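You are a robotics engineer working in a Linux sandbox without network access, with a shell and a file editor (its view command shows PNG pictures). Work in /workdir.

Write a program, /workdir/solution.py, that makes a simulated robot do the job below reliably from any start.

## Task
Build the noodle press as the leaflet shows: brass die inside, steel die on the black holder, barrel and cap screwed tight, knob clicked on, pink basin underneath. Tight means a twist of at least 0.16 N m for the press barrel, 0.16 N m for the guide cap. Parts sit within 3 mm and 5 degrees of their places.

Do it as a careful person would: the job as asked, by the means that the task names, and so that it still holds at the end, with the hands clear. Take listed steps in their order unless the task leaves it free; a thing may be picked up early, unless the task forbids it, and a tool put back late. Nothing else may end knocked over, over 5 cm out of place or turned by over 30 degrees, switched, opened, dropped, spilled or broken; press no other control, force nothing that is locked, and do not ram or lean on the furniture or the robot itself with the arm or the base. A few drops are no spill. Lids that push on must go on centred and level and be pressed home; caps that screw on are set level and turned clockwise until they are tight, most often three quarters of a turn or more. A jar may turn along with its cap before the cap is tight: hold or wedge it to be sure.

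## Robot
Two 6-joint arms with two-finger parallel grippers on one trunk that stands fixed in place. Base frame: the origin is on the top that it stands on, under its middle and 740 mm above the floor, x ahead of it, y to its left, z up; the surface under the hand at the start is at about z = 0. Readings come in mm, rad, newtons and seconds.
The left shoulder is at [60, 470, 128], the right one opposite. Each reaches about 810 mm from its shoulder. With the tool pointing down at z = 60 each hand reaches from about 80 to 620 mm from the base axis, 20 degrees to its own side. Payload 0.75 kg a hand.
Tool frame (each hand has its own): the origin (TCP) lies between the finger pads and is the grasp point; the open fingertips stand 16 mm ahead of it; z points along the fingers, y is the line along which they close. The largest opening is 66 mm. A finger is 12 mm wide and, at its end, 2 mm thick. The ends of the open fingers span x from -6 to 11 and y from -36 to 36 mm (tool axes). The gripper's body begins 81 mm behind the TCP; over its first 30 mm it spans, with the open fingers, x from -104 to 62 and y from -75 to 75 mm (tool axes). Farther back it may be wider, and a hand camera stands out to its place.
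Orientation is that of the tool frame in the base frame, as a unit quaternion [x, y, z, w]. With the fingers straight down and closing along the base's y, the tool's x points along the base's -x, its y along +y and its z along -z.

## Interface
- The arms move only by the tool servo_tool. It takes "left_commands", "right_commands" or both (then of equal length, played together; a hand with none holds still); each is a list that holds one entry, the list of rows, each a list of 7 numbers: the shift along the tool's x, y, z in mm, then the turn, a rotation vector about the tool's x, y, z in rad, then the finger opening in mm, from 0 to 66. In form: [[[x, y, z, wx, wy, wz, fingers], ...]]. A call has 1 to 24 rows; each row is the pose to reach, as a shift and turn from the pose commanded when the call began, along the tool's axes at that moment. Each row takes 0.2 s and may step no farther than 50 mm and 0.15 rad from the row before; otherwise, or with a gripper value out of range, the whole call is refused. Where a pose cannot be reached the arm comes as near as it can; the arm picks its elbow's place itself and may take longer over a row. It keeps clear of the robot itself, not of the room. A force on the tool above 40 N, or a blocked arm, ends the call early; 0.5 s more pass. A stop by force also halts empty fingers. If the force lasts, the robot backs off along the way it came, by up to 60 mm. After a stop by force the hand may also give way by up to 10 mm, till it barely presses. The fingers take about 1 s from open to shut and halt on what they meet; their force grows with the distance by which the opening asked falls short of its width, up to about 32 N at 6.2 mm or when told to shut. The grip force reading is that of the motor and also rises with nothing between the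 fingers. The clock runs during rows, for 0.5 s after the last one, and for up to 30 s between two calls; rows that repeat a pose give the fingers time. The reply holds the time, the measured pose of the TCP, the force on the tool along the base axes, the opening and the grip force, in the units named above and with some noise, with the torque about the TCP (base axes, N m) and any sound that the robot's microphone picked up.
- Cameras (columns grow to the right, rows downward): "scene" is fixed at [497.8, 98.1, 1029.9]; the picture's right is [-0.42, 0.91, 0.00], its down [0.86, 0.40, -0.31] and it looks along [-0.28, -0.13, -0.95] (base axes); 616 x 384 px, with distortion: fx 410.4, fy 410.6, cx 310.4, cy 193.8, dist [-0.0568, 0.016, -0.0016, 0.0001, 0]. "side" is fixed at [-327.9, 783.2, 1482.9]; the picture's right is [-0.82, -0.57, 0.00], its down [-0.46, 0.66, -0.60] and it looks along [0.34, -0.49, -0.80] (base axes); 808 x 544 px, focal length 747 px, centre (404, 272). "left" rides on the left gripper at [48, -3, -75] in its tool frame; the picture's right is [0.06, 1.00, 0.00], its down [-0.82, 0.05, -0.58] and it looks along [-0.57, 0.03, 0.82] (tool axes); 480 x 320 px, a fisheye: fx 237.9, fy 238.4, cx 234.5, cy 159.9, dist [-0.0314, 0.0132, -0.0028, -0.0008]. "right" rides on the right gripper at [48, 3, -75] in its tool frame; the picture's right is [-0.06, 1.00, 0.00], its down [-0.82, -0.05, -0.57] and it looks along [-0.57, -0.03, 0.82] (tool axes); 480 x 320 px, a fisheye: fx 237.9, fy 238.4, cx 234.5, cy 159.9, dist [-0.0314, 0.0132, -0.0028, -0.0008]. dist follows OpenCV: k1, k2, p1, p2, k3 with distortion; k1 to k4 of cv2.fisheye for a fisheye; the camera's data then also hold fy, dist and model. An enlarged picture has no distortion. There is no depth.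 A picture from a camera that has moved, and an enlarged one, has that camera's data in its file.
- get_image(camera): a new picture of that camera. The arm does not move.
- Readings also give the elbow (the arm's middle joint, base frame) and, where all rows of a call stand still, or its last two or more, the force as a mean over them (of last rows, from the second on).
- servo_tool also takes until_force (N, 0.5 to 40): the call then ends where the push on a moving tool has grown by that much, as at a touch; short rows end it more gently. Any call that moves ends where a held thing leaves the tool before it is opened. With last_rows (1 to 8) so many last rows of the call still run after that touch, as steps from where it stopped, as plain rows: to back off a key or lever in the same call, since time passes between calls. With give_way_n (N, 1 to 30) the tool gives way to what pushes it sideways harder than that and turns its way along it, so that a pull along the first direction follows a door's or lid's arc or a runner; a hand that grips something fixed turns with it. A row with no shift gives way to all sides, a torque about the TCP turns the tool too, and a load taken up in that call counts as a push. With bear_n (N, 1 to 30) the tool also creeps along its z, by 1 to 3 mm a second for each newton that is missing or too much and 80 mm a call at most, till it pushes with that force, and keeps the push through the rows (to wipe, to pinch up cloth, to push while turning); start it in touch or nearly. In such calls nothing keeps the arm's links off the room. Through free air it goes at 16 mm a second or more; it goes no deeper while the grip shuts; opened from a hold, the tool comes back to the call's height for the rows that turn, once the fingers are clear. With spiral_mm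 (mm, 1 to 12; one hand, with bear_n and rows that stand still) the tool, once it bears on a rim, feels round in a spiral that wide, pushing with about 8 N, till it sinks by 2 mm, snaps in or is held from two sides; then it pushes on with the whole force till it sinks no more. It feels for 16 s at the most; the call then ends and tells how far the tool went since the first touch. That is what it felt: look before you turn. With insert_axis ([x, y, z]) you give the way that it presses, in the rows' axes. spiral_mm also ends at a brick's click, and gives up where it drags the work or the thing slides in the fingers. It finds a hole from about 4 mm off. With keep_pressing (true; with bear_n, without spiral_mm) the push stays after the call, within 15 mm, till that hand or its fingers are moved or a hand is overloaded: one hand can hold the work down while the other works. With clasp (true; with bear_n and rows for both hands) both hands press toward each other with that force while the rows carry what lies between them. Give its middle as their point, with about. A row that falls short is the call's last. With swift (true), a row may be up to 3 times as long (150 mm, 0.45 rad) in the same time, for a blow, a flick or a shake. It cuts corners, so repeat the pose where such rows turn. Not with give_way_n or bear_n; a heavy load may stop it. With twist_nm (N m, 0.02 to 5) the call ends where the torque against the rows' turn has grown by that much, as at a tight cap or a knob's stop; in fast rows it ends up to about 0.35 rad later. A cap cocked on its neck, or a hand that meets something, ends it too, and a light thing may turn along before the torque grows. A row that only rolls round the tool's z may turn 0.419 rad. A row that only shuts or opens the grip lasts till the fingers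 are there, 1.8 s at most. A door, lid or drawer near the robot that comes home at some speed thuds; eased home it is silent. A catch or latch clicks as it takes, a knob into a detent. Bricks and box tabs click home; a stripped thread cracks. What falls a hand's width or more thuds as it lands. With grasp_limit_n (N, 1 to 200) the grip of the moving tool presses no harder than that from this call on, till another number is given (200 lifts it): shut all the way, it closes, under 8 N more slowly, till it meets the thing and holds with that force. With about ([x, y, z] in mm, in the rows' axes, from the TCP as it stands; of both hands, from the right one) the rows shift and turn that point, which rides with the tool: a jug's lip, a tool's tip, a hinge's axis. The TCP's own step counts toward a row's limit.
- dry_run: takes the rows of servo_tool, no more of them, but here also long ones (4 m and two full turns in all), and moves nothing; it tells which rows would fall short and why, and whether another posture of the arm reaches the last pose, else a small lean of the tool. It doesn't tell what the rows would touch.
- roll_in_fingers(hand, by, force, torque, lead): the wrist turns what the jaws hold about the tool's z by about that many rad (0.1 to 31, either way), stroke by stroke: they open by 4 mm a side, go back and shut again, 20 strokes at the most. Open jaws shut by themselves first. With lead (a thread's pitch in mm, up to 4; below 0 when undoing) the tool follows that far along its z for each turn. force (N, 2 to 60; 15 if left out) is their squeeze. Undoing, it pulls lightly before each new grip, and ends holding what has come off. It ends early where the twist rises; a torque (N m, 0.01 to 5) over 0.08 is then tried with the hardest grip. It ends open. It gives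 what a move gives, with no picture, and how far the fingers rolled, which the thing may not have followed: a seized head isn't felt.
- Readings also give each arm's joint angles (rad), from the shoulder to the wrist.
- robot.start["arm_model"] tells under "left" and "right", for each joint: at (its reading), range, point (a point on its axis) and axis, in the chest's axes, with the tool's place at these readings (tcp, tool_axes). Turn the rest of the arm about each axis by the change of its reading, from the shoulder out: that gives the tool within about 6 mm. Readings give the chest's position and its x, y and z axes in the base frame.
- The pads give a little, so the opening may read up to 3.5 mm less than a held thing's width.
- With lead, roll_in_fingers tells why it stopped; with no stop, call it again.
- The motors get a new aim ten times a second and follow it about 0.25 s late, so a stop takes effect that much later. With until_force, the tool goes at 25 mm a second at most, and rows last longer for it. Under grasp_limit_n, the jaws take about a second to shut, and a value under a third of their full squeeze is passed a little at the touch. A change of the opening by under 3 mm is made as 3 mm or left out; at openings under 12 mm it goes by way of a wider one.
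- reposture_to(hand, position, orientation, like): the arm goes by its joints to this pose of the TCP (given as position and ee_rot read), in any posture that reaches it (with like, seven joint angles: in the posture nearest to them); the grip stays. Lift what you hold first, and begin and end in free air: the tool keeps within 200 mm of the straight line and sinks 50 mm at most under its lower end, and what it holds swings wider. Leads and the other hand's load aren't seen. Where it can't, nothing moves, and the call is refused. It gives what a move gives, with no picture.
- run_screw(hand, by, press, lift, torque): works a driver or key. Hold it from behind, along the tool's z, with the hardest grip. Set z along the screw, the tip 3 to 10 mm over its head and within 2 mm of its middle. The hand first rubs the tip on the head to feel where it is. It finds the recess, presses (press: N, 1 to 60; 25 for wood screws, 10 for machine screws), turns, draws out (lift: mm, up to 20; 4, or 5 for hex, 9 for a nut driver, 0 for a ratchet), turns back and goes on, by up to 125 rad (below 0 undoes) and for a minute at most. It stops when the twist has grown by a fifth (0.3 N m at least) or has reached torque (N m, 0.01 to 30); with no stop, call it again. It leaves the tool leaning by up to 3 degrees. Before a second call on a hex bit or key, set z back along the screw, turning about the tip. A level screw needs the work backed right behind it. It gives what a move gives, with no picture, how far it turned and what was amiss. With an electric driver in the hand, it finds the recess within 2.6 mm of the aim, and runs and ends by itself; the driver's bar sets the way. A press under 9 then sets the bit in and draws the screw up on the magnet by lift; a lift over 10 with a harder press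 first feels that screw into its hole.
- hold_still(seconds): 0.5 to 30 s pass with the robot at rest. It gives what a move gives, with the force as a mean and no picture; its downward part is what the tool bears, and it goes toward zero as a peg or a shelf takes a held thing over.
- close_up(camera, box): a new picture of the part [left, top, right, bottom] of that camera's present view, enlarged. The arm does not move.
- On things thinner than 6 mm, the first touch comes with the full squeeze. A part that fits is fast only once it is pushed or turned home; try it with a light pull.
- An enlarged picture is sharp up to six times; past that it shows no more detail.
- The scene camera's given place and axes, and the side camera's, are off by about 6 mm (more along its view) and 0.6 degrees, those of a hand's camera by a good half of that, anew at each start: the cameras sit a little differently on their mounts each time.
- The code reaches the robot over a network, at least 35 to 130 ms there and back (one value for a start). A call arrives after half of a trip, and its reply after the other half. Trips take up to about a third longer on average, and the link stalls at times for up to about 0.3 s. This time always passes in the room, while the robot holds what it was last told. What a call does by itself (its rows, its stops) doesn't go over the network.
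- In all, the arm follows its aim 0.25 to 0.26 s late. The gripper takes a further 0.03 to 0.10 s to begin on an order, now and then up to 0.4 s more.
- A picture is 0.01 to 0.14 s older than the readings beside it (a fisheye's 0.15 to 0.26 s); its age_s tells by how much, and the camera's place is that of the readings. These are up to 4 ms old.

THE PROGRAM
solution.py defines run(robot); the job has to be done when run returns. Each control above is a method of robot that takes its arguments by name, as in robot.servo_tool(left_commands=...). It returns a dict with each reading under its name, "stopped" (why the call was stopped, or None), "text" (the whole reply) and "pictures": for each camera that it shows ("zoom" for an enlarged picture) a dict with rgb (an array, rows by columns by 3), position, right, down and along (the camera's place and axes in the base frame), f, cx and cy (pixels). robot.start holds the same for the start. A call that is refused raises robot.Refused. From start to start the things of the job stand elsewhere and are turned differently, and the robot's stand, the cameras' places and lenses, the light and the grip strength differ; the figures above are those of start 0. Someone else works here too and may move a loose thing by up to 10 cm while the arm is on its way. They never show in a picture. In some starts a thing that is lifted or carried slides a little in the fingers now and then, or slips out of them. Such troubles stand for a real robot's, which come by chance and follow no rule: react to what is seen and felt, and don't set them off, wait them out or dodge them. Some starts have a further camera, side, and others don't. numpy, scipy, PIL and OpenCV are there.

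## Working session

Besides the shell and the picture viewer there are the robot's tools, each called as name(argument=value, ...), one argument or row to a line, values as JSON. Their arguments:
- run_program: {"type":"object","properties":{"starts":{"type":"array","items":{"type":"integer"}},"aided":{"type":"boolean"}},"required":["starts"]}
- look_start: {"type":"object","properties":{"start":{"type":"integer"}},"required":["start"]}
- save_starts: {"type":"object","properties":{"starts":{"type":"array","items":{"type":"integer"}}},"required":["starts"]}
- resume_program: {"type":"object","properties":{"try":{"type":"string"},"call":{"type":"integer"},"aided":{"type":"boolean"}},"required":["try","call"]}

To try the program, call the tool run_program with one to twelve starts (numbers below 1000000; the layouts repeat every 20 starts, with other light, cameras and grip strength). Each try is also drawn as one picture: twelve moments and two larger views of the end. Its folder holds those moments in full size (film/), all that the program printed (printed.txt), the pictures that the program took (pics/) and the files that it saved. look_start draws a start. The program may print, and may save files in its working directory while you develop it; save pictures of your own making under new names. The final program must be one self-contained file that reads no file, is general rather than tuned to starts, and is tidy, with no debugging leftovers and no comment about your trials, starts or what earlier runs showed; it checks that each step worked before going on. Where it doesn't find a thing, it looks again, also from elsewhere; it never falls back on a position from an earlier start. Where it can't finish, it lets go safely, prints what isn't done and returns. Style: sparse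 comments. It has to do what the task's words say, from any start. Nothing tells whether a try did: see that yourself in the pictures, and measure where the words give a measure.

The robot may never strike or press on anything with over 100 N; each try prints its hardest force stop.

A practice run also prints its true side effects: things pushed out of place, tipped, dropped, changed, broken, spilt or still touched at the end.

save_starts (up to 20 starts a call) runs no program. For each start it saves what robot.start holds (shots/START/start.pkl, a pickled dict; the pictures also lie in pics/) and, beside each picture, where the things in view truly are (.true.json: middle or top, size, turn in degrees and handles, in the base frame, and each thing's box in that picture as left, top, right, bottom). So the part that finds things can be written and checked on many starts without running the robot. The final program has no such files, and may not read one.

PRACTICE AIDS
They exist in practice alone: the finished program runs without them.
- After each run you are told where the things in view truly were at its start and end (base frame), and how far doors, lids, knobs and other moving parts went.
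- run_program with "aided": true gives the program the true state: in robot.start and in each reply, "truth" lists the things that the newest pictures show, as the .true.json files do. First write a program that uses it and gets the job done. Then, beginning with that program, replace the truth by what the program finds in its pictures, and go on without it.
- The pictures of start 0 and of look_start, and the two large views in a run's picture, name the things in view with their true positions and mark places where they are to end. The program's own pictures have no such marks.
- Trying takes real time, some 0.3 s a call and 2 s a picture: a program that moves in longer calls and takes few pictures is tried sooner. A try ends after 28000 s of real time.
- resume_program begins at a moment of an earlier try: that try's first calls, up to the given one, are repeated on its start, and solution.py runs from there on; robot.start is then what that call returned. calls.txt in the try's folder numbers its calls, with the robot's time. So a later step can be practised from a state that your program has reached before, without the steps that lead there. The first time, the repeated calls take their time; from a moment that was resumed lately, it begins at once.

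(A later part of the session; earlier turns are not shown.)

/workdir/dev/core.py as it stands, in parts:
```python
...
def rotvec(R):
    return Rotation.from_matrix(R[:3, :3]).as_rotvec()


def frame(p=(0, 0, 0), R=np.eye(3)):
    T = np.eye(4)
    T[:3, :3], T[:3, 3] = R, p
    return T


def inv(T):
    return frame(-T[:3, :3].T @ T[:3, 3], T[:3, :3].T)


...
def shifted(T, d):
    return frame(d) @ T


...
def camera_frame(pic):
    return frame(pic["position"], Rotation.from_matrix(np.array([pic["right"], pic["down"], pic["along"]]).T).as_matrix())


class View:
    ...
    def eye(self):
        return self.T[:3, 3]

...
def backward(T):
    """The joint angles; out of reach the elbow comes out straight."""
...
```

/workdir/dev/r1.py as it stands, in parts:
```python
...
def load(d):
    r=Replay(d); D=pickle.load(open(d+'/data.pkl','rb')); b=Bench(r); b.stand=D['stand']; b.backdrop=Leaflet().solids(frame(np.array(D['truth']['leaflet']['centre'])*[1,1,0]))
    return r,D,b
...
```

```bash
cd /workdir && cat src/c_models.py src/e_bench.py
```

```text
# ---------------------------------------------------------------- models

ORIGIN = np.eye(4)
NECK, HOLDER, PITCH = np.array([0, 0, 93.0]), np.array([35, -108, 18.0]), 2.0


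class Stand:
    """The origin lies on the table, under the neck. Parts that are screwed tight count as its own."""
    middle = np.array([10, -20, 40.0])

    def __init__(self):
        self.fixed = []

    def edges(self, eye):
        parts = []
        for (x0, x1, y0, y1), tone in (((-99.8, 119.7, -139.6, 84.8), -RED - WARM), ((-65, -45, -130, -70), BRIGHT)):
            for a, b, out in (((x0, y0), (x0, y1), -X), ((x1, y0), (x1, y1), X), ((x0, y0), (x1, y0), -Y), ((x0, y1), (x1, y1), Y)):
                E = line((*a, 4), (*b, 4), out, tone, 8)
                parts.append(E if tone is BRIGHT else E[~facing(E, eye)])
        disc = lathe([(36.7, 84), (36.7, 75.7)], eye, tone=RED, step=3.5)
        neck = ring((0, 0, 93), 20.9, -RED, 40)
        parts += [disc[disc[:, 0] < 24], neck[~facing(neck, eye)],
                  lathe([(20.7, 18), (20.7, 4)], eye, tone=-BRIGHT, centre=HOLDER * [1, 1, 0], step=4)]
        arm = [line((105.2, -33.5, 84), (105.2, 33.5, 84), X, RED)]
        for s in (1, -1):
            arm += [line((82, 33.5 * s, 84), (30, 22 * s, 84), (-0.2, s, 0), RED, 5), line((82, 33.5 * s, 84), (105, 33.5 * s, 84), s * Y, RED, 5)]
        for part in self.fixed:
            parts.append(part.edges(eye - part.tight * Z)[::2] + np.eye(12)[2] * part.tight)
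        return np.vstack(parts + [E[~facing(E, eye)] for E in arm])

    def solids(self, T):
        return [box(T, (-100, -140, 0), (120, 85, 4)), box(T, (79, -34, 0), (105.3, 34, 84)),
                convex(T, [((0, 0, 84), Z), ((0, 0, 75.7), -Z), ((0, 0, 0), -X), ((82, 0, 0), X),
                           ((30, 22, 0), (-0.223, 1, 0)), ((30, -22, 0), (-0.223, -1, 0))]),
                cylinder(T, 36.7, 75.7, 84), cylinder(T, 21, 84, 93), cylinder(T @ frame(HOLDER), 20.8, -14, 0),
                cylinder(T @ frame((42, 47.5, 0)), 4.5, 0, 19), cylinder(T @ frame((42, -47.5, 0)), 4.5, 0, 19),
                *(solid for part in self.fixed for solid in part.solids(T @ frame(part.tight * Z)))]

    def keep_free(self, T):
        """The room in which the basin is brought in."""
        return box(T, (-110, -150, 0), (130, 150, 200))


class Leaflet:
    """The origin lies on the table, under its middle. It faces -x and stands before a wall."""
    middle = np.array([-60, 0, 50.0])

    def edges(self, eye):
        return np.vstack([line((-94, -210, 1), (-94, 210, 1), -X, -WARM, 10),
                          *(line((-94, 210 * s, 2), (-10, 210 * s, 146), s * Y, -WARM, 6) for s in (1, -1))])

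    def solids(self, T, half=214):
        return [convex(T, [((-99, 0, 0), (-265, 0, 152)), ((100, 0, 0), (265, 0, 30)), ((0, 0, 270), Z), ((0, half, 0), Y), ((0, -half, 0), -Y)]),
                convex(frame(T[:3, 3]), [((100, 0, 0), -X)])]


class Fingers:
    """In the tool's frame."""
    middle = np.zeros(3)

    def __init__(self, width):
        self.half = width / 2

    def edges(self, eye):
        lines = (((0, 0, 16), (8, 0, 16), Z), ((-2.05, 0.26, 14), (-23.33, 6.2, -45), -X), ((8.86, 3, 14), (15.7, 17.9, -20), X))
        return np.vstack([line((a + self.half * Y) * [1, s, 1], (b + self.half * Y) * [1, s, 1], out, -BRIGHT, 1.2)
                          for a, b, out in lines for s in (1, -1)])

    def solids(self, T):
        return []

    def shape(self, T):
        return [box(T, (-110, -80, -150), (30, 80, -62)),
                *(convex(T, [((0, 0, 16.5), Z), ((0, 0, -85), -Z), ((-1.7, 0, 16), (-1, 0, 0.36)), ((10, 0, 16), (1, 0, 0.2)),
                             ((0, s * self.half, 16), (0, -s, -0.08)), ((0, s * (self.half + 2.5), 16), (0, s, 0.46))]) for s in (1, -1))]


def robot_solids():
    return [cylinder(ORIGIN, 48, -5, 115), cylinder(ORIGIN, 24, 0, 1000),
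            *(cylinder(frame((60, y, 0)), r, -5, z) for y in (470, -470) for r, z in ((100, 20), (62, 165))),
            *(box(frame((60, y, 0)), (-185, -45, -5), (0, 45, 75)) for y in (470, -470))]


def table(P):
    return P[..., 2]


# ---------------------------------------------------------------- the bench

def red_rings(view):
    P = table_grid((40, 560), (-260, 260), 84, 2)
    x, y = np.mgrid[-46:47:2, -46:47:2]
    r = np.hypot(x, y)
    band = (r > 24) & (r < 36)
    kernel = (1.0 * band - (r < 20) - ((r > 39) & (r < 45) & (x < 20))) / band.sum()
    return [P[i] for i in peaks(cv2.filter2D(colour_share(view, P, "red"), -1, kernel), 0.25, 20, 3)]


def best_fit(fits):
    return max(fits, key=lambda seen: seen.share, default=Fit(ORIGIN, 0.0, None))


class Bench:
    """What stands where, and how that is found out."""

    def __init__(self, robot):
        self.arms = Arm(robot, "right"), Arm(robot, "left")
        self.cameras = [FixedCamera(robot, name) for name in ("scene", "side") if name in robot.start["pictures"]]
        self.parts = Basin(), SteelDie(), BrassDie(), Barrel(), Plunger(), Cap(), Knob()
        self.model, self.stand = Stand(), None
        self.backdrop = Leaflet().solids(frame(400 * X), 2000)

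    def other(self, arm):
        return self.arms[arm is self.arms[0]]

    def missing(self):
        return [part for part in self.parts if part.pose is None and all(arm.held is not part for arm in self.arms)]

    def fixtures(self, *without):
        stand = [] if self.stand is None else self.model.solids(self.stand)
        mounted = [solid for part in self.parts if part.mounted and part not in without for solid in part.solids(part.pose)]
        return [table, *robot_solids(), *self.backdrop, *stand, *mounted]

    def loose(self, *without):
        return [solid for part in self.parts if part.pose is not None and not part.mounted and part not in without
                for solid in part.solids(part.pose)]

    def solids(self, arm, *without):
        """All that an arm must keep clear of, with the room that missing parts may take."""
        unsure = [cylinder(ORIGIN, 2000, 0, 130) if part.last is None else cylinder(frame(part.last * [1, 1, 0]), 170, 0, max(part.height, 60))
                  for part in self.missing()]
        return [*self.fixtures(*without), *self.loose(*without), *unsure, self.other(arm).solid()]

    def screens(self, view, *without):
        """What may hide a part in a view."""
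        held = view.camera.held if view.tool is not None else None
        return [*self.fixtures(*without)[1:], *self.loose(*without),
                *(held.solids(view.tool @ view.camera.holding) if held and held not in without else [])]

    def park(self, *arms):
        for arm in arms or self.arms:
            if not arm.parked:
                arm.go(arm.park, self.solids(arm))

    # --- the stand

    def survey(self):
        for arm in self.arms:
            arm.rezero()
            arm.follow(arm.paced([arm.joints, arm.raised(arm.joints, 70), arm.park]))
            arm.find_fingers(arm.look().pic)
        for view in self.overviews([np.array([x, 0, 50]) for x in (300, 200, 400)]):
            seen = self.see_stand(view)
            if seen.share > 0.6:
                break
        else:
            raise Trouble("the stand is not in sight")
        self.stand = frame(seen.pose[:3, 3] * [1, 1, 0])
        self.backdrop = Leaflet().solids(shifted(self.stand, 215 * X), 2000)
        pics = [(arm, pic) for arm in self.arms for pic in self.calibrate(arm)]
        self.stand = shifted(self.stand, -np.mean([arm.errors[12:15] for arm in self.arms], 0) * [1, 1, 0])
        for arm in self.arms:
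            arm.base_doubt = 3
            arm.refit(self.stand)
            note("errors", arm.side, arm.errors[:6] / DEG, arm.errors[12:18])
        note("stand", self.stand[:3, 3])
        for camera in self.cameras:
            seen = self.see_stand(camera.look())
            if seen.share > 0.6:
                camera.correction = self.stand @ inv(seen.pose)
        self.see_leaflet([arm.view(pic) for arm, pic in pics] + [camera.look() for camera in self.cameras])
        for arm in self.arms:
            arm.view(arm.look().pic)

    def see_stand(self, view):
        fits = []
        for place in red_rings(view):
            T = frame(place * [1, 1, 0])
            if view.tool is None:
                zoom = view.camera.zoom(view, carry(T, Stand.middle), 170)
                fits.append(fit([zoom], self.model, T, [10, 10, 6, 0.008, 0.008, 0.02], [10, 6, 4, 2.5]))
            else:
                fits.append(fit([view], self.model, T, [20, 20, 15, 0.06, 0.06, 0.06], [16, 12, 8, 5, 3, 2]))
            note("see stand", fits[-1].share, fits[-1].pose[:3, 3], rotvec(fits[-1].pose) / DEG, show=(zoom if view.tool is None else view, self.model, fits[-1].pose, ()))
            if fits[-1].share > 0.7:
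                break
        return best_fit(fits)

    def calibrate(self, arm):
        """Looks at the stand from postures that differ as much as may be."""
        self.park(self.other(arm))
        done, pics = [], []
        for far in (330, 290, 250, 220, 220, 220, 260, 300, 240):
            postures = arm.viewpoints(carry(self.stand, Stand.middle), far, self.solids(arm), sides=(-0.25, 0, 0.25) if done else (0,))
            postures = postures[np.abs(postures[:, 5]) < 1.6]
            if not len(postures) or len(arm.sightings) >= 6:
                continue
            apart = np.linalg.norm((postures[:, None] - done) * [3, 2, 2, 1.5, 1.5, 0.7], axis=2).min(1) if done else -np.abs(postures[:, 5])
            done.append(postures[apart.argmax()])
            arm.go(done[-1], self.solids(arm))
            view = arm.look()
            if not arm.knows_fingers:
                arm.find_fingers(view.pic)
            seen = self.see_stand(view)
            if seen.share > 0.6:
                arm.calibrate(view, seen, self.stand)
            pics.append(view.pic)
        self.park(arm)
        if len(arm.sightings) < 3:
            raise Trouble(f"the {arm.side} hand's camera doesn't make out the stand")
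        return pics

    def see_leaflet(self, views):
        E = Leaflet().edges(None)
        poses = np.array([self.stand @ frame((x, y, 0), rot(yaw * DEG * Z))
                          for x in range(200, 310, 4) for y in range(-140, 170, 6) for yaw in range(-10, 11, 2)])
        inner, outer = (np.swapaxes(poses[:, :3, :3] @ (E[:, :3] + d * E[:, 6:9]).T, 1, 2) + poses[:, None, :3, 3] for d in (-4, 4))
        score = 0
        for view in views:
            a, b = view.project(inner), view.project(outer)
            score += (np.tanh(contrast(view.sample(a) - view.sample(b), E[:, 9:]) / 0.2) * view.inside(a) * view.inside(b)).mean(1) / len(views)
        note("leaflet", score.max(), poses[score.argmax()][:3, 3], rotvec(poses[score.argmax()])[2] / DEG)
        if score.max() > 0.12:
            self.backdrop = Leaflet().solids(poses[score.argmax()], 220)

    def sight(self, arm):
        """Takes a picture and corrects the arm's pose by the stand in it."""
        view = arm.look()
        others = [solid for part in self.parts if part.pose is not None and part not in self.model.fixed for solid in part.solids(part.pose)]
        others += arm.held.solids(view.tool @ arm.holding) if arm.held else []
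        seen = fit([view], self.model, self.stand, [4, 4, 4, 0.012, 0.012, 0.012], [6, 4, 2.5, 1.5], others)
        note("sight", seen.share, carry(seen.pose, NECK) - carry(self.stand, NECK), rotvec(seen.pose) / DEG, show=(view, self.model, seen.pose, others))
        if seen.share > 0.5:
            arm.calibrate(view, seen, self.stand)
        return arm.view(view.pic)

    # --- the parts

    def overviews(self, places):
        """Pictures from the fixed cameras, then from a hand over each place."""
        self.park()
        for camera in self.cameras:
            yield camera.look()
        for place in places:
            for arm in sorted(self.arms, key=lambda arm: np.linalg.norm(arm.shoulder - place)):
                if not arm.held and self.look_from_afar(arm, place, 290):
                    yield arm.look()
                    break

    def look_from_afar(self, arm, place, far=210):
        postures = arm.viewpoints(place, far, self.solids(arm), leans=(-0.25, 0, 0.25))
        if len(postures):
            self.park(self.other(arm))
            arm.opening = 66
            arm.go(postures[np.abs(postures[:, 3:] - [0, 1.2, 0]).sum(1).argmin()], self.solids(arm))
        return len(postures) > 0

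    def find(self, *views):
        """Finds the missing parts, in the given views if it can."""
        sweep = [np.array([x, y, 0]) for x, y in ((130, -170), (330, -250), (130, 170), (330, 250), (500, -300), (500, 300), (120, 0),
                                                  (0, -230), (0, 230), (300, -450), (300, 450), (300, 0))]
        places = [part.last * [1, 1, 0] for part in self.missing() if part.last is not None] + sweep
        for view in chain(views, self.overviews(places)):
            for part in sorted(self.missing(), key=lambda part: -part.height * part.radius):
                self.spot(view, part)
            if not self.missing():
                return
        raise Trouble("not found: " + ", ".join(part.name for part in self.missing()))

    def spot(self, view, part):
        others, fits = self.screens(view, part), []
        for place in blobs(view, part.colour, *part.patch):
            if distance(others, place) > 3 and best_fit(fits).share < 0.75:
                fits.append(self.recognise(view.camera.zoom(view, place, part.size + 30), part, place, others))
        seen = best_fit(fits)
        if seen.share > 0.52:
            part.pose = self.grounded(part, seen.pose)

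    def recognise(self, view, part, place, others):
        """The best fit among the ways in which a part may rest near a place."""
        fits = []
        for degrees in part.tilts:
            guesses = [self.grounded(part, part.resting(place, degrees, yaw)) for yaw in np.arange(0, 360 if degrees % 180 else 1, 15) * DEG]
            T, _ = max((slide(view, Outline(part), T, others, 22) for T in guesses), key=lambda result: result[1])
            sight = carry(T, part.middle) - view.eye
            T = shifted(T, sight * (guesses[0][2, 3] - T[2, 3]) / sight[2])
            T, share, information = part.locate(view, T, [6, 6, 1.5 if view.tool is None else 4, 0.015, 0.015, 0.15], 0, others)
            share *= min(1, part.exposed(view, T, others) / 0.85) ** 2 * (distance(others, carry(T, part.balls()[:, :3])).min() > -6)
            fits.append(Fit(T, share - 0.1 * (degrees != part.tilts[0]), information))
            note("recognise", part.name, degrees, share, carry(T, part.middle), show=(view, part, T, others))
            if share > 0.85:
                break
        return best_fit(fits)

    def grounded(self, part, T):
        """The pose, lowered onto the table or the stand's plate if it is near that."""
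        floor = 4 * (self.model.solids(self.stand)[0](carry(T, part.middle) * [1, 1, 0] + Z) < 0)
        return shifted(T, (floor - part.lowest(T)) * Z) if abs(part.lowest(T) - floor) < 7 else T
```

```bash
cd /workdir && cat src/f_job.py
```

```text
# ---------------------------------------------------------------- handling

def backed(T, d):
    return T @ frame(-d * Z)


def spun(T, angles):
    """A pose at each of some turns about its own z."""
    return T @ np.array([frame(R=rot(a * Z)) for a in angles])


def yaws(T, step=10):
    """A turned part's pose at each turn about its axis, from the one with its y level."""
    start = np.arctan2(T[2, 1], T[2, 0]) if abs(T[2, 2]) < 0.9 else -np.arctan2(T[1, 0], T[0, 0])
    return spun(T, start + np.arange(0, 360, step) * DEG)


def overhead(part, T, tool):
    """How far the tool has to back off for its fingertips to be clear of a part."""
    top = carry(T, part.balls()[:, :3])[:, 2].max()
    return np.clip((top + 10 - carry(tool, 16 * Z)[2]) / max(-tool[2, 2], 0.1), 20, 55)


class Handling(Bench):
    """Taking parts up and putting them down."""

    def rate(self, arm, part, stages, width, spare=1.0, without=()):
        """The cost of each choice of tool poses, one for each stage, that the arm passes in turn."""
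        q = np.stack([arm.joints_for(tools) for tools in stages], 1)
        room = arm.room(q).min(1) - 9 * (np.ptp(q, axis=1).max(1) > 1.2)
        cost = 4 * np.maximum(0, 0.3 - room) + 0.15 * np.abs(q[:, 0, 3]) + 0.1 * np.abs(q[:, 0, 5])
        cost[(room < 0.04 * spare - 0.04) | (backed(stages[0], 100)[:, 2, 3] < 45)] = np.inf
        ok = np.isfinite(cost)
        if ok.any():
            balls = hand_balls(width)
            fixed, loose = (arm.clearances(q[ok], solids, balls).min(1) for solids in (self.fixtures(part), self.loose(part, *without)))
            tips = np.r_[np.clip(balls[:, 2] + 40, 0, 50) / 3, np.zeros(8)]
            crowding = 0.1 * np.maximum(0, 20 - np.minimum(fixed + tips, loose).min(1))
            cost[ok] += np.where(np.minimum(fixed, loose - 1.5).min(1) > 2.5 * spare, crowding, np.inf)
        return cost

    def rate_grasps(self, arm, part, tools, **options):
        stages = [tools, backed(tools, 30), backed(tools, 60), backed(tools, 85), shifted(tools, 50 * Z)]
        return self.rate(arm, part, stages, part.opening, **options)

    def takes(self, arm, part, T, G, **options):
        """The tool's best pose for a grasp on a part that rests at T, and its cost."""
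        tools = yaws(T) @ G
        cost = self.rate_grasps(arm, part, tools, **options)
        return tools[cost.argmin()], cost.min()

    def measure(self, arm, part, view, T, spread, reach, axes=np.eye(3)):
        zoom, others = arm.zoom(view, carry(T, part.middle), part.size + reach), self.screens(view, part)
        seen = part.locate(zoom, T, spread, reach, others, axes)
        note("measure", part.name, seen.share, carry(seen.pose, part.middle) - carry(T, part.middle), swing(T[:3, 2], seen.pose[:3, 2]) / DEG, show=(zoom, part, seen.pose, others))
        return seen

    def lose(self, part, T):
        part.pose, part.last, part.mounted = None, carry(T, part.middle), False
        raise Trouble(f"the {part.name} is not where it should be")

    def review(self, arm, view, part):
        """Looks whether the loose things round a part are where they were."""
        for other in self.parts:
            if other is not part and other.pose is not None and not other.mounted and gap(other.pose, part.pose)[0] < 170:
                exposed = other.exposed(view, other.pose, self.screens(view, other))
                if exposed > 0.6:
                    seen = self.measure(arm, other, view, other.pose, [15, 15, 2, 0.02, 0.02, 0.15], 20)
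                    if seen.share > 0.55:
                        other.pose = self.grounded(other, other.rested(seen.pose))
                    elif exposed > 0.95 and seen.share < 0.35:
                        self.lose(other, other.pose)

    def pick(self, arm, part, G):
        tool, T = self.takes(arm, part, part.pose, G)[0], part.pose
        over = overhead(part, T, tool)
        self.park(self.other(arm))
        arm.opening = part.opening
        arm.go(arm.joints_for(backed(tool, over + 35)), self.solids(arm))
        for reach in (16, 6, 4):
            view = arm.look()
            seen = self.measure(arm, part, view, T, [reach, reach, 4, 0.02, 0.02, 0.15], reach)
            if seen.share < 0.5:
                self.lose(part, T)
            T = min(yaws(part.rested(seen.pose), 2), key=lambda U: gap(U @ G, tool)[1])
            part.pose, tool = self.grounded(part, T), T @ G
            if reach == 16:
                self.review(arm, view, part)
                if np.isinf(self.rate_grasps(arm, part, (part.pose @ inv(T) @ tool)[None], spare=0)[0]):
                    raise Trouble(f"the way to the {part.name} is too tight")
                arm.move(backed(tool, over))
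            elif reach == 6:
                arm.move(tool)
        arm.settle(tool, part.pad, 1.5, 1.5, 5)
        holding = inv(arm.pose) @ T
        arm.grip(0)
        note("gripped", arm.width, arm.reply[arm.side + "_finger_force"], carry(holding, part.hold * Z) - carry(inv(G), part.hold * Z))
        if not part.fills(arm.width):
            arm.grip(part.opening)
            self.lose(part, T)
        holding[1, 3] -= (holding @ G)[1, 3]
        arm.held, arm.holding, part.pose, part.mounted = part, holding, None, False
        arm.move(shifted(arm.pose, self.headroom(arm) * Z))
        self.check_hold(arm, arm.look())

    def headroom(self, arm):
        """How far the held part can be lifted straight up."""
        P = carry(arm.pose @ arm.holding, arm.held.balls(48)[:, :3])
        lifts = np.arange(0, 51, 5)
        room = distance(self.model.solids(self.stand)[:4], P + lifts[:, None, None] * Z).min(1)
        blocked = lifts[room < min(room[0] - 1, 3)]
        return blocked[0] - 15 if len(blocked) and blocked[0] > 15 else 3 if len(blocked) else 50

    def check_hold(self, arm, view):
        """Measures how the part sits in the fingers; it may have slid down in them."""
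        part, T, axes = arm.held, view.tool @ arm.holding, view.tool[:3, :3]
        fits = [self.measure(arm, part, view, T, [3, 2, 3, 0.03, 0.08, 0.03], 4, axes)]
        for drop in (0, 15, 30):
            if best_fit(fits).share < 0.66 and drop < part.height / 2:
                fits.append(self.measure(arm, part, view, shifted(T, -drop * Z), [10, 2, 10, 0.05, 0.3, 0.05], 12, axes))
        if best_fit(fits).share < 0.5:
            raise Trouble(f"the {part.name} is not seen in the fingers")
        arm.holding = inv(view.tool) @ best_fit(fits).pose

    def release(self, arm):
        part = arm.held
        arm.follow([arm.joints])
        part.pose, arm.held = arm.pose @ arm.holding, None
        arm.grip(min(66, part.across + 14))
        arm.move(backed(arm.pose, 30))

    def free_places(self, part):
        """A few places with room all round: on either side, and within reach of both arms."""
        P = table_grid((100, 460), (-380, 381), 10, 20).reshape(-1, 3)
        room = distance([*self.fixtures(part)[1:], *self.loose(part), self.model.keep_free(self.stand)], P) - part.size
        places = []
        for wish in ((240, -260), (240, 260), (130, 0), (330, -300), (330, 300), (160, -200), (160, 200)):
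            score = np.minimum(room, 60) - 0.15 * np.linalg.norm(P[:, :2] - wish, axis=1) - 999 * (room < 20)
            if score.max() > -500 and all(np.linalg.norm(P[score.argmax()] - place) > 50 for place in places):
                places.append(P[score.argmax()])
        return places

    def rests(self, part):
        """Poses in which a part may be put down, upright ones first."""
        return [part.resting(place, degrees, yaw * DEG) for degrees in sorted(part.tilts) if degrees < 180
                for place in self.free_places(part) for yaw in range(0, 360 if degrees else 1, 45)]

    def put_down(self, arm, rests):
        part = arm.held
        for T in rests:
            tool, cost = self.takes(arm, part, T, inv(arm.holding), spare=0)
            if np.isfinite(cost):
                break
        else:
            raise Trouble(f"no place to put the {part.name} down")
        self.park(self.other(arm))
        arm.go(arm.joints_for(shifted(tool, 50 * Z)), self.solids(arm))
        arm.move(shifted(tool, 8 * Z))
        arm.move(shifted(tool, -4 * Z), 4)
        self.release(arm)
        part.pose = self.grounded(part, part.pose)


# ---------------------------------------------------------------- the job

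class Job(Handling):

    def mounts(self, arm, part, G, **options):
        """The tool's best pose at a part's seat, the way to it, and its cost."""
        tools, choices = yaws(self.stand @ frame(part.seat)) @ G, [(None, None, np.inf)]
        for way in part.ways_in():
            steps = np.vstack([np.linspace(a, b, 3)[:2] for a, b in zip(way, way[1:])])
            if distance(self.loose(part), carry(self.stand, part.seat + part.balls()[:, :3] + steps[:, None])).min() > 8:
                cost = self.rate(arm, part, [tools, backed(tools, 25), *(shifted(tools, step) for step in steps)], part.across + 12, **options)
                choices.append((tools[cost.argmin()], way, cost.min()))
        return min(choices, key=lambda choice: choice[2])

    def holds(self, part, without=()):
        """The arms and grasps with which a part can be set on its seat, the best first."""
        rated = [(dislike + self.mounts(arm, part, G)[2], arm, G) for G, dislike in part.grasps() for arm in self.arms]
        return sorted((hold for hold in rated if np.isfinite(hold[0])), key=lambda hold: hold[0])

    def best_hold(self, part, T, holds, **options):
        least, best = np.inf, None
        for cost, arm, G in holds:
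            if cost < least:
                cost += self.takes(arm, part, T, G, **options)[1]
                if cost < least:
                    least, best = cost, (arm, G)
        return best

    def shift(self, part, rests):
        """Moves a part to the first of some resting poses that one grasp can bring it to."""
        holds = sorted(((dislike + self.takes(arm, part, part.pose, G)[1], arm, G) for G, dislike in part.grasps() for arm in self.arms), key=lambda hold: hold[0])
        holds = [hold for hold in holds if np.isfinite(hold[0])]
        for T in rests if holds else ():
            hold = self.best_hold(part, T, holds)
            if hold:
                note("SHIFT", part.name, hold[0].side, T[:3, 3], tilt(T) / DEG)
                self.pick(hold[0], part, hold[1])
                self.put_down(hold[0], [T, *self.rests(part)])
                return True
        return False

    def fetch(self, part):
        """Takes a part up in a way that can set it on; moves it or its neighbours first if need be."""
        for _ in range(5):
            holds = self.holds(part)
            hold = self.best_hold(part, part.pose, holds)
            if hold:
                note("PLAN", part.name, hold[0].side, 180 - tilt(hold[1]) / DEG, len(holds))
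                self.pick(hold[0], part, hold[1])
                return hold[0]
            handy = (T for T in self.rests(part) if self.best_hold(part, T, holds[:12]))
            righter = (T for T in self.rests(part) if tilt(T) < tilt(part.pose) - 0.5)
            if self.shift(part, chain(handy, righter)):
                continue
            crowded = part.pose if holds else self.stand @ frame(part.seat)
            neighbours = sorted((other for other in self.parts if other is not part and not other.mounted), key=lambda other: gap(other.pose, crowded)[0])
            if not any(self.shift(other, [T for T in self.rests(other) if gap(T, crowded)[0] > 170]) for other in neighbours[:3]):
                break
        raise Trouble(f"no way to bring the {part.name} to its place")

    # --- setting on

    def upright(self, arm, foot):
        """The tool's pose, with the least turn, that holds the part upright with its foot at a place."""
        T = arm.pose @ arm.holding
        return frame(foot, rot(swing(T[:3, 2], Z)) @ T[:3, :3]) @ inv(arm.holding)

    def align(self, arm, foot):
        """Brings the held part's foot to a place, till a picture shows it there."""
        for _ in range(4):
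            self.check_hold(arm, self.sight(arm))
            note("off", arm.foot - foot, tilt(arm.pose @ arm.holding) / DEG)
            if np.hypot(*(arm.foot - foot)[:2]) < 1.1 and abs(arm.foot[2] - foot[2]) < 3.5 and tilt(arm.pose @ arm.holding) < 1.8 * DEG:
                break
            arm.settle(self.upright(arm, foot), arm.holding[:3, 3], 0.9, 3)

    def lower(self, arm, foot):
        """Lowers the held part in short steps, and feels for the way where it is caught."""
        while arm.foot[2] > foot[2] + 4:
            start = arm.foot[2]
            arm.settle(self.upright(arm, np.r_[foot[:2], max(foot[2], start - 16)]), arm.holding[:3, 3], 1.8, 4, 2)
            if arm.foot[2] > start - 1:
                if arm.foot[2] < foot[2] + 7:
                    return
                arm.bear(6, 3, spiral_mm=4)
                note("FELT", start, arm.foot)
                if arm.foot[2] > start - 3:
                    raise Trouble(f"the {arm.held.name} is caught on its way down")

    def pass_gate(self, arm, seat, gate):
        """Lines the part up over a tight place and lowers it through; where it is caught, it tries anew."""
        part = arm.held
        goal, through = (gate - 12, gate - 5) if gate > 20 else (-4, part.slack)
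        for _ in range(5):
            self.align(arm, seat + (gate + 5) * Z)
            arm.move(self.upright(arm, seat + goal * Z), 5)
            for feel in (False, True)[:1 if isinstance(part, Plunger) else 2]:
                if feel:
                    arm.bear(3, 5, spiral_mm=4)
                self.check_hold(arm, self.sight(arm))
                note("GATE", gate, feel, arm.foot - seat, tilt(arm.pose @ arm.holding) / DEG, arm.reply[arm.side + "_wrist_force"])
                if arm.foot[2] < seat[2] + through:
                    return
        raise Trouble(f"the {part.name} is caught on its way down")

    def over_seat(self, arm):
        return np.hypot(*(arm.foot - carry(self.stand, arm.held.seat))[:2]) < 20

    def mount(self, arm, part):
        seat = carry(self.stand, part.seat)
        if not self.over_seat(arm):
            tool, way, cost = self.mounts(arm, part, inv(arm.holding), spare=0)
            if np.isinf(cost):
                raise Trouble(f"no way to set the {part.name} on")
            arm.go(arm.joints_for(shifted(tool, way[0])), self.solids(arm))
            self.check_hold(arm, self.sight(arm))
            for step in way[1:-1]:
                arm.move(self.upright(arm, seat + step))
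        for gate in part.gates:
            if arm.foot[2] > seat[2] + gate - 12:
                self.lower(arm, seat + (gate + 5) * Z)
                self.pass_gate(arm, seat, gate)
        if arm.foot[2] > seat[2] + part.slack:
            self.lower(arm, seat + 12 * Z)
            arm.move(self.upright(arm, seat - 3 * Z), 5)
        if isinstance(part, Basin):
            self.align(arm, seat)

    def inspect(self, arm, part):
        """Looks whether a part sits in its place."""
        seat = self.stand @ frame(part.seat)
        seen = self.measure(arm, part, self.sight(arm), part.pose, [4, 4, 3, 0.04, 0.04, 0.04], 7)
        if seen.share < 0.5:
            self.look_from_afar(arm, carry(seat, part.middle))
            seen = self.measure(arm, part, self.sight(arm), part.pose, [4, 4, 3, 0.04, 0.04, 0.04], 7)
        if seen.share < 0.5:
            self.lose(part, part.pose)
        off = carry(seen.pose, part.hold * Z) - carry(seat, part.hold * Z)
        note("inspect", part.name, off, tilt(seen.pose) / DEG)
        part.pose, part.mounted = part.rested(seen.pose), np.hypot(*off[:2]) < part.play and off[2] < part.slack and tilt(seen.pose) < 3.5 * DEG
        if not part.mounted:
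            raise Trouble(f"the {part.name} doesn't sit right")

    # --- fastening

    def plan_strokes(self, part):
        """The arm, the grasp and the turns about the neck (first, last, and where the hand comes in) for long strokes with little lean."""
        choices, angles, seat = [], -np.arange(0, 720, 10) * DEG, self.stand @ frame(part.seat)
        for arm in self.arms:
            for lean in range(-40, 41, 5):
                G = part.grasp(lean, part.turning)
                tools = spun(seat, angles[:36]) @ G
                good = np.tile(np.isfinite(self.rate(arm, part, [tools, shifted(tools, -6 * Z)], 66, spare=2)), 2)
                entry = np.tile(np.isfinite(self.rate(arm, part, [tools, backed(tools, overhead(part, seat, tools[0]))], 66)), 2)
                q = np.tile(arm.joints_for(tools), (2, 1))
                for first in np.flatnonzero(good[:36]):
                    last = first
                    while last < first + 24 and good[last + 1] and np.abs(q[last + 1] - q[last]).max() < 0.5:
                        last += 1
                    if last > first + 3 and entry[first:last - 2].any():
                        cost = 12 / (last - first) + abs(lean) / 30 - 0.1 * arm.room(q[first:last + 1]).min()
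                        choices.append((cost, arm, G, *angles[[first, last, first + entry[first:].argmax()]]))
        if not choices:
            raise Trouble(f"no way to turn the {part.name}")
        return min(choices, key=lambda choice: choice[0])[1:]

    def straddle(self, arm, part, tool):
        """Brings the open fingers down round a part on the press."""
        above = backed(tool, overhead(part, part.pose, tool))
        self.park(self.other(arm))
        arm.opening = 66
        arm.go(arm.joints_for(above), self.solids(arm))
        for _ in range(3):
            self.sight(arm)
            arm.settle(above, part.pad, 1.2, 4, 5)
            arm.move(tool, 8)
            self.sight(arm)
            note("straddle", (arm.pose - tool)[:3, 3], arm.reply[arm.side + "_wrist_force"])
            if gap(arm.pose, tool)[0] < 6:
                return
            arm.move(above)
        raise Trouble(f"the fingers don't get round the {part.name}")

    def screw(self, part):
        arm, G, first, last, entry = self.plan_strokes(part)
        note("strokes", arm.side, 180 - tilt(G) / DEG, first / DEG, last / DEG, entry / DEG)
        middle = (first + last) / 2

        def tool(angle, sink=0.0):
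            depth = min(part.turns * PITCH + sink, part.seat[2] - part.tight)
            return self.stand @ frame(part.seat - depth * Z, rot(angle * Z)) @ G

        def arc(a, b, lead=0.0):
            angles = np.linspace(a, b, int(abs(b - a) / 0.12) + 2)[1:]
            return arm.joints_for(np.array([tool(angle, lead * (a - angle) / (2 * np.pi)) for angle in angles]))

        def reached():
            return middle + wrap(rotvec(inv(self.stand) @ arm.pose @ inv(G))[2] - middle)

        self.straddle(arm, part, tool(entry))
        start, tight = entry, False
        while not tight and part.turns < 5:
            arm.settle(tool(start), part.pad, 1.3, 2.5, 4)
            arm.grip(0)
            if not part.fills(arm.width):
                arm.grip(66)
                self.lose(part, part.pose)
            stopped = arm.follow(arc(start, last, PITCH), rest=False, twist_nm=0.3)
            note("stroke", part.turns, arm.width, reached() / DEG, arm.twist, arm.reply[arm.side + "_wrist_force"], stopped)
            tight = bool(stopped) and self.tighten(arm, carry(arm.aim, inv(G)[:3, 3]))
            part.turns += (start - reached()) / (2 * np.pi)
            if not tight:
                arm.follow([arm.joints])
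            arm.grip(66)
            start = entry if tight else first
            arm.follow(arc(reached(), start))
            self.sight(arm)
            note("back", (arm.pose - tool(start))[:3, 3])
        arm.move(backed(arm.pose, overhead(part, part.pose, arm.pose) - 6))
        seen = self.measure(arm, part, self.sight(arm), self.stand @ frame(part.tight * Z), [1.5, 1.5, 4, 0.03, 0.03, 0.01], 6)
        note("screwed", tight, part.turns, seen.pose[2, 3] - part.tight, tilt(seen.pose) / DEG)
        part.pose = seen.pose
        if not tight or seen.pose[2, 3] > part.tight + 3.2:
            part.mounted, part.turns = seen.pose[2, 3] < part.tight + 3.2, 0
            raise Trouble(f"the {part.name} doesn't screw down")
        part.pose, part.fast = self.stand @ frame(part.tight * Z), True
        self.model.fixed.append(part)

    def tighten(self, arm, axis):
        """Turns on in small steps till the twist is well over that asked for, with the wrist's friction."""
        for _ in range(10):
            arm.send([turned(arm.aim, -0.045 * Z, axis)] * 2)
            note("tighten", arm.twist)
            if arm.twist > 0.45:
                return True
        return False

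    def press(self, arm, forces):
        """Pushes down till the knob is heard to snap on, or the hand slides."""
        start = arm.pose[2, 3]
        for force in forces:
            arm.bear(force, 10)
            note("press", force, arm.pose[2, 3] - start, arm.reply[arm.side + "_wrist_force"])
            if "heard" in arm.reply["text"] or arm.pose[2, 3] < start - 8:
                break
        return any(sound in arm.reply["text"] for sound in ("snap", "click"))

    # --- the whole

    def fit_part(self, part):
        if not part.mounted:
            arm = self.fetch(part)
            self.mount(arm, part)
            if isinstance(part, Knob):
                part.fast = self.press(arm, (14, 17, 20))
            self.release(arm)
            self.inspect(arm, part)
        if part.tight and not part.fast:
            self.screw(part)

    def withdraw(self, arm):
        """Takes the held part off the press again, by the way it came."""
        part = arm.held
        with suppress(Trouble):
            self.check_hold(arm, arm.look())
        if not self.over_seat(arm):
            return arm.follow(arm.paced([arm.joints, arm.raised(arm.joints, 10)]))
        places = [carry(self.stand, part.seat + np.array(way[-2::-1])) for way in part.ways_in()]
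        ways = [arm.joints_for(np.array([shifted(arm.pose, P - arm.foot) for P in way])) for way in places]
        way = max(ways, key=lambda way: min(arm.clearance(way[-1], self.solids(arm)), 100 * arm.room(way).min()))
        for q in way:
            arm.move(arm.pose_at(q))

    def recover(self):
        """Draws the hands back, finds what is missing and puts down what is held."""
        for arm in self.arms:
            if arm.held:
                self.withdraw(arm)
            elif arm.clearance(arm.joints, self.solids(arm)) < 20:
                arm.retreat(self.solids(arm))
        if self.missing():
            self.find(*(arm.look() for arm in self.arms if not arm.parked))
        for arm in self.arms:
            if arm.held:
                self.put_down(arm, self.rests(arm.held))

    def complete(self, part):
        for attempt in range(8):
            try:
                if attempt:
                    self.recover()
                return self.fit_part(part)
            except Trouble as trouble:
                note("TROUBLE", trouble); truth(NAMES[part.name]); print(len(DEV["robot"].log), trouble)
                reason = trouble
        raise reason


def run(robot):
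    job = Job(robot)
    try:
        job.survey()
        job.find()
        for part in job.parts:
            job.complete(part)
            note("DONE", part.name); truth(NAMES[part.name])
    except (Trouble, robot.Refused) as trouble:
        print("Stopped:", trouble)
    with suppress(Trouble):
        job.park()
    undone = [part.name for part in job.parts if not part.done]
    print("Not done: " + ", ".join(undone) if undone else "The press is built.")
```

```bash
cd /workdir && ls runs | tail -12 && cat dev/lg.sh && cat > /tmp/k.py <<'E'
import pickle,sys,numpy as np
sys.path.insert(0,'dev')
from core import *
np.set_printoptions(suppress=True,precision=2,linewidth=200)
for run in ('034_start50','034_start51','034_start52'):
    L=pickle.load(open(f'runs/{run}/calls.pkl','rb'))
    k=[i for i,(n,kw,r) in enumerate(L) if n=='get_image' and kw['camera']=='left']
    print(run,list(L[k[0]][2].keys()))
    for i in [0]+k[:6]:
        r=L[i][2]
        if 'left_position' not in r: 
            j=i
            while 'left_position' not in L[j][2]: j-=1
            rr=L[j][2]
        else: rr=r
        M=frame(rr['left_position'],Rotation.from_quat(rr['left_ee_rot']).as_matrix())
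        G=inv(M)@camera_frame(r['pictures']['left'])
        print(i,G[:3,3],rotvec(G)*1000, rr is r)
E
python /tmp/k.py
```

```text
032_start52
032_start53
032_start54
033_start47
033_start52
033_start53
034_start47
034_start50
034_start51
034_start52
034_start53
034_start54
#!/bin/sh
# lg.sh RUN from to : filtered log between call numbers
grep -v -E "recognise|see stand|fingers (left|right)|errors|None stops so far${4:+|$4}" /workdir/runs/$1/log.txt | awk -v a=${2:-0} -v b=${3:-99999} '$1>=a && $1<=b' | sed -e 's/the commanded pose is now the measured one//g; s/(the readings are from after the stop)//' | cut -c1-${W:-170}
034_start50 ['stopped', 'text', 'taken', 'truth', 'pictures']
0 [ 48.73  -0.9  -74.15] [-489.36 -459.58 1458.78] True
6 [ 48.95  -1.05 -74.1 ] [-490.06 -461.31 1459.47] False
26 [ 50.06  -3.08 -73.89] [-489.72 -460.36 1459.01] False
28 [ 49.21  -4.69 -75.07] [-488.83 -460.87 1458.29] False
30 [ 49.85  -1.86 -74.82] [-489.53 -460.35 1459.2 ] False
32 [ 48.26  -1.15 -73.77] [-488.9  -461.63 1458.77] False
35 [ 47.75  -4.94 -74.19] [-490.01 -461.62 1461.01] False
034_start51 ['stopped', 'text', 'taken', 'truth', 'pictures']
0 [ 48.28  -0.85 -73.95] [-489.58 -461.55 1456.88] True
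6 [ 48.29  -0.99 -74.01] [-490.69 -461.91 1456.76] False
24 [ 49.82  -1.51 -74.09] [-491.56 -462.12 1458.26] False
26 [ 49.23  -1.03 -75.37] [-491.15 -461.6  1457.85] False
28 [ 49.54  -4.13 -74.56] [-492.27 -458.38 1459.78] False
31 [ 47.33  -1.18 -74.05] [-491.94 -462.66 1457.37] False
34 [ 48.67  -4.44 -74.13] [-489.71 -461.8  1460.42] False
034_start52 ['stopped', 'text', 'taken', 'truth', 'pictures']
0 [ 47.43  -1.39 -74.17] [-492.12 -462.76 1459.38] True
6 [ 47.36  -1.56 -74.21] [-492.02 -464.15 1459.85] False
25 [ 49.06  -1.65 -74.56] [-492.21 -461.99 1459.94] False
27 [ 49.63  -3.28 -74.78] [-492.12 -459.25 1461.31] False
29 [ 48.01  -1.51 -74.2 ] [-491.08 -461.27 1460.42] False
32 [ 49.22  -3.32 -73.95] [-489.19 -458.47 1459.61] False
34 [ 49.78  -2.35 -74.34] [-487.6  -453.51 1459.51] False
```

```bash
cd /workdir && cat > /tmp/k.py <<'E'
import pickle,sys,numpy as np
sys.path.insert(0,'dev')
from core import *
np.set_printoptions(suppress=True,precision=1,linewidth=200)
run,side,a,b=sys.argv[1],sys.argv[2],int(sys.argv[3]),int(sys.argv[4])
L=pickle.load(open(f'runs/{run}/calls.pkl','rb'))
def M(rr): return frame(rr[side+'_position'],Rotation.from_quat(rr[side+'_ee_rot']).as_matrix())
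G0=inv(M(L[0][2]))@camera_frame(L[0][2]['pictures'][side])
for i,(n,kw,r) in enumerate(L):
    if a<=i<=b and n=='get_image' and kw['camera']==side:
        j=i
        while side+'_position' not in L[j][2]: j-=1
        m=M(L[j][2]); c=camera_frame(r['pictures'][side])@inv(G0)
        print(i,i-j,L[j][0],m[:3,3],(c-m)[:3,3],rotvec(c@inv(m))*1000, (backward(shifted(c,-np.array([60,470*(1 if side=='left' else -1),128])))-backward(shifted(m,-np.array([60,470*(1 if side=='left' else -1),128]))))*1000, r['pictures'][side].get('age_s'))
E
python /tmp/k.py 034_start50 left 0 130; python /tmp/k.py 034_start50 right 0 30
```

```text
6 1 servo_tool [299.5 451.1 301.3] [-0.1 -0.2  0. ] [-0.3 -1.5 -1.1] [-0.8 -1.2  0.9 -0.2 -1.2  0.2] 0.172
26 1 servo_tool [204.3  95.3 273.8] [-2.5  0.4 -0.2] [-0.7 -0.1 -0.4] [-5.4 -5.6  8.4 -0.1 -3.5 -5. ] 0.173
28 1 servo_tool [256.3 173.6 185.5] [-3.3  2.3 -0.2] [ 0.   1.1 -0.7] [ -1.5 -12.3  12.5  -0.4   0.3  -1. ] 0.184
30 1 servo_tool [192.  111.3 179. ] [-1.5  0.1  0.6] [-0.5 -0.5 -0.5] [-4.4 -2.8  1.   2.   0.8 -4.7] 0.187
32 1 servo_tool [200.6  33.4 171. ] [ 0.6 -0.2 -0.3] [-1.  -1.4 -0.6] [ 0.7  0.5  0.4  1.  -2.3  1.3] 0.174
35 1 servo_tool [249.4  43.9 167.8] [-2.8  3.3  0.1] [-0.6  1.4 -2.6] [ -2.  -15.5  23.7  -1.5  -8.1   0.7] 0.173
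38 1 servo_tool [206.8  54.1 167.7] [-1.4 -0.2  0.2] [ 0.2  0.1 -0.5] [-3.2 -0.8  0.4  0.   0.6 -2.7] 0.158
47 8 servo_tool [303.6 449.1 300.6] [ 0.3 -0.1  0.5] [ 0.3 -2.7 -0.2] [-0.7 -0.3 -1.4  0.5 -1.  -0.4] 0.185
79 1 servo_tool [190.3 213.7 102.4] [ 1.4  2.7 -0.4] [ 2.6 -0.7 -0. ] [ 7.2 -2.5  4.1  3.6  1.4  5.5] 0.179
82 1 servo_tool [178.1 214.2  67.9] [ 0.9  3.2 -0.6] [ 1.3  0.2 -1.2] [ 7.7 -4.1  7.5  2.3 -0.2  8.1] 0.185
85 1 servo_tool [169.1 214.   38.3] [ 0.9  2.9 -0.7] [ 2.4  0.8 -0.9] [ 7.3 -2.2  6.   2.3  0.3  6.9] 0.157
90 1 servo_tool [169.3 214.   87.1] [ 0.9  2.6 -0.7] [ 2.   1.1 -3.3] [ 6.6 -2.   5.4  2.   1.1  9.1] 0.171
97 1 servo_tool [184.2 235.5 137.3] [-1.9  4.  -0.6] [ 0.1  3.2 -1.9] [  7.7 -13.6  11.8  -5.2   6.5  10.4] 0.155
101 1 servo_tool [191.9 125.5  51.3] [-2.   3.9 -0.7] [ 2.8  2.3 -1.8] [ 0.8 -9.1 13.9 -3.5 -0.4  5.3] 0.184
104 1 servo_tool [208.7 126.6  51.8] [-2.   4.  -0.5] [ 0.1  2.6 -0.7] [  2.3 -10.4  16.   -7.6  -2.5   9.2] 0.163
108 1 servo_tool [208.6 126.8  50.6] [-2.2  4.1 -0.7] [ 2.6  2.9 -0.3] [ 1.2 -9.9 15.2 -3.8 -0.8  4.5] 0.158
111 1 servo_tool [209.5 127.2  51. ] [-1.8  4.1 -0.6] [-0.6  0.8 -0.9] [  2.2 -10.9  17.   -6.9  -4.6   9.6] 0.176
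115 1 servo_tool [210.2 127.   42.4] [-1.7  3.9 -0.6] [ 1.5  1.7 -0.9] [ 2.1 -9.3 14.4 -5.  -1.6  7.5] 0.158
117 3 servo_tool [210.2 127.   42.4] [-1.7  3.9 -0.6] [ 1.5  1.6 -1. ] [ 2.1 -9.3 14.5 -4.9 -1.7  7.5] 0.156
121 1 servo_tool [211.2 128.   42.6] [-1.7  3.7 -0.9] [ 1.8  3.6 -2.1] [ 3.  -7.5 13.5 -8.5 -0.3 11.9] 0.161
125 1 servo_tool [211.  126.9  44.4] [-1.9  4.1 -0.7] [-0.3  3.2 -0.8] [  3.2  -9.9  16.4 -10.7  -2.7  13. ] 0.182
128 1 servo_tool [210.8 127.1  44.3] [-1.9  4.  -0.7] [ 2.1  2.7 -1.7] [ 2.3 -9.  14.4 -5.7 -0.4  8.7] 0.16
3 1 servo_tool [ 299.1 -450.3  300.2] [-0.2  0.2  0.2] [ 0.3  0.  -1.2] [ 0.7 -0.5 -0.4  0.3  0.8  2. ] 0.242
10 1 servo_tool [206.9 -23.1 274. ] [-0.1  0.6  0.4] [ 1.8  0.5 -0.3] [ 0.2  2.1 -5.   1.1  1.2  0.9] 0.237
12 1 servo_tool [193.9 -97.9 184.7] [0.4 0.7 0.2] [1.3 1.3 0.2] [-1.2  2.  -2.3  3.2  0.  -2.7] 0.237
14 1 servo_tool [195.   -6.3 191.6] [-0.1  0.5  0.1] [ 0.3 -1.4  0.4] [ 1.2  0.9 -1.7 -1.4 -0.   0.9] 0.227
17 1 servo_tool [250.6  38.8 169.5] [-0.3  1.3  0.1] [ 0.8  3.3 -1.5] [  0.2   9.6 -18.    3.4   8.8   2.5] 0.237
20 1 servo_tool [210.5  22.8 170.2] [0.  0.4 0.1] [1.9 0.2 1.8] [-0.1  0.1 -0.5  0.7 -1.4 -1.8] 0.248
22 1 servo_tool [238.   22.  169.1] [0.1 1.1 0.2] [ 1.3  0.5 -0. ] [ 0.2  4.6 -8.9  0.9  3.2  0.3] 0.226
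```

```bash
cd /workdir && cat > /tmp/k2.py <<'E'
import pickle,sys,numpy as np
sys.path.insert(0,'dev')
from core import *
np.set_printoptions(suppress=True,precision=2,linewidth=200)
for run in sys.argv[1:]:
  L=pickle.load(open(f'runs/{run}/calls.pkl','rb'))
  for side in ('left','right'):
    def M(rr): return frame(rr[side+'_position'],Rotation.from_quat(rr[side+'_ee_rot']).as_matrix())
    A,B=[],[]
    for i,(n,kw,r) in enumerate(L):
        if n=='get_image' and kw['camera']==side:
            j=i
            while side+'_position' not in L[j][2]: j-=1
            m=M(L[j][2]); c=camera_frame(r['pictures'][side])
            A.append(np.hstack([m[:3,:3],np.eye(3)])); B.append((c-m)[:3,3])
    A=np.vstack(A);B=np.hstack(B); x=np.linalg.lstsq(A,B,rcond=None)[0]; res=(A@x-B).reshape(-1,3)
    print(run,side,len(res),x,res.std(0),np.abs(res).max(0), L[0][2]['chest position'])
E
python /tmp/k2.py 034_start50 034_start51 034_start52 034_start53 034_start54 034_start47; python - <<'E'
import pickle
L=pickle.load(open('/workdir/runs/034_start50/calls.pkl','rb'))
print(L[0][2]['arm_model']['left'])
print(L[0][2]['text'])
print(L[0][2].keys())
E
```

```text
034_start50 left 118 [ 47.96  -2.9  -74.53  -0.92   1.86  -0.4 ] [0.18 0.18 0.15] [0.64 0.46 0.41] [0.1, 0.2, 127.9]
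034_start50 right 9 [ 47.99   2.78 -74.03  -0.24   0.71   0.44] [0.15 0.11 0.16] [0.31 0.19 0.3 ] [0.1, 0.2, 127.9]
034_start51 left 107 [ 47.94  -2.89 -74.65  -0.33   2.    -0.52] [0.16 0.18 0.18] [0.45 0.41 0.97] [-0.1, -0.0, 128.1]
034_start51 right 84 [ 47.95   2.89 -74.69   0.     0.69  -0.15] [0.18 0.21 0.23] [0.49 0.64 0.85] [-0.1, -0.0, 128.1]
034_start52 left 88 [ 47.93  -2.86 -74.56   0.51   1.45  -0.28] [0.2  0.21 0.19] [0.78 0.73 0.68] [-0.0, 0.1, 128.1]
034_start52 right 55 [ 47.99   2.83 -74.59   0.2    0.45  -0.1 ] [0.2  0.16 0.18] [0.69 0.34 0.65] [-0.0, 0.1, 128.1]
034_start53 left 122 [ 47.96  -2.9  -74.68  -0.1    1.89  -0.54] [0.17 0.16 0.16] [0.46 0.47 0.48] [0.0, 0.1, 128.0]
034_start53 right 107 [ 47.93   2.84 -74.68   0.03   0.56  -0.22] [0.16 0.19 0.21] [0.58 0.59 0.67] [0.0, 0.1, 128.0]
034_start54 left 87 [ 47.96  -2.85 -74.58   0.98  -1.37  -0.38] [0.16 0.15 0.17] [0.41 0.33 0.53] [0.0, 0.0, 128.0]
034_start54 right 58 [ 47.96   2.9  -74.52   0.25  -0.5   -0.05] [0.18 0.17 0.2 ] [0.47 0.47 1.02] [0.0, 0.0, 128.0]
034_start47 left 46 [ 47.96  -2.83 -74.69  -0.57   1.58  -0.4 ] [0.2  0.16 0.17] [0.42 0.44 0.42] [-0.2, 0.0, 127.8]
034_start47 right 223 [ 47.98   2.87 -74.49  -0.08   0.51   0.03] [0.21 0.2  0.17] [0.87 0.82 0.53] [-0.2, 0.0, 127.8]
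{'at': [0.87511, 0.12427, 0.0, 1.3446, 0.00192, 1.69471, 0.8697], 'range': [[-3.05433, 3.05433], [-1.81514, 1.22173], [0.0, 0.0], [0.03491, 3.10669], [-3.05433, 3.05433], [-1.8326, 2.19911], [-3.05433, 3.05433]], 'point': [[60.0, 470.0, -48.0], [60.0, 470.0, 0.0], [60.0, 470.0, 0.0], [121.7, 396.1, 290.3], [249.2, 243.4, 310.7], [313.0, 167.0, 320.9], [311.4, 168.7, 216.2]], 'axis': [[0.0, 0.0, -1.0], [0.7676, 0.6409, 0.0], [0.0, 0.0, 0.0], [0.7676, 0.6409, 0.0], [-0.6376, 0.7636, -0.1019], [0.7677, 0.6408, -0.0019], [0.0155, -0.0157, 0.9998]], 'slides': [False, False, False, False, False, False, False], 'tcp': [310.0, 170.2, 121.2], 'tool_axes': [[-0.9999, 0.0047, 0.0148], [0.0049, 0.9999, 0.0156], [-0.0147, 0.0156, -0.9998]]}
t: 0.0
left_position: [310.0, 170.0, 249.3]
left_ee_rot: [0.003, 1.0, 0.008, -0.007]
left_wrist_force: [-0.2, -0.7, -0.3]
left_moment: [-0.02, -0.03, 0.02]
left_gripper_width: 66.1
left_finger_force: 0.1
left_joint angles: [0.874, 0.124, 0.0, 1.344, 0.002, 1.695, 0.869]
left_elbow: [122.0, 396.0, 418.1]
right_position: [317.6, -153.2, 249.2]
right_ee_rot: [-0.003, 1.0, -0.007, -0.007]
right_wrist_force: [-0.5, -0.4, -0.1]
right_moment: [0.0, -0.01, -0.02]
right_gripper_width: 66.1
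right_finger_force: 0.0
right_joint angles: [0.887, 0.188, 0.0, 1.258, 0.002, 1.716, 0.88]
right_elbow: [132.0, -380.9, 412.0]
chest position: [0.1, 0.2, 127.9]
chest axes: [[1.0, 0.0, 0.0], [0.0, 1.0, 0.0], [0.0, 0.0, 1.0]]
dict_keys(['stopped', 'text', 't', 'left_position', 'left_ee_rot', 'left_wrist_force', 'left_moment', 'left_gripper_width', 'left_finger_force', 'left_joint angles', 'left_elbow', 'right_position', 'right_ee_rot', 'right_wrist_force', 'right_moment', 'right_gripper_width', 'right_finger_force', 'right_joint angles', 'right_elbow', 'chest position', 'chest axes', 'truth', 'pictures', 'arm_model'])
```

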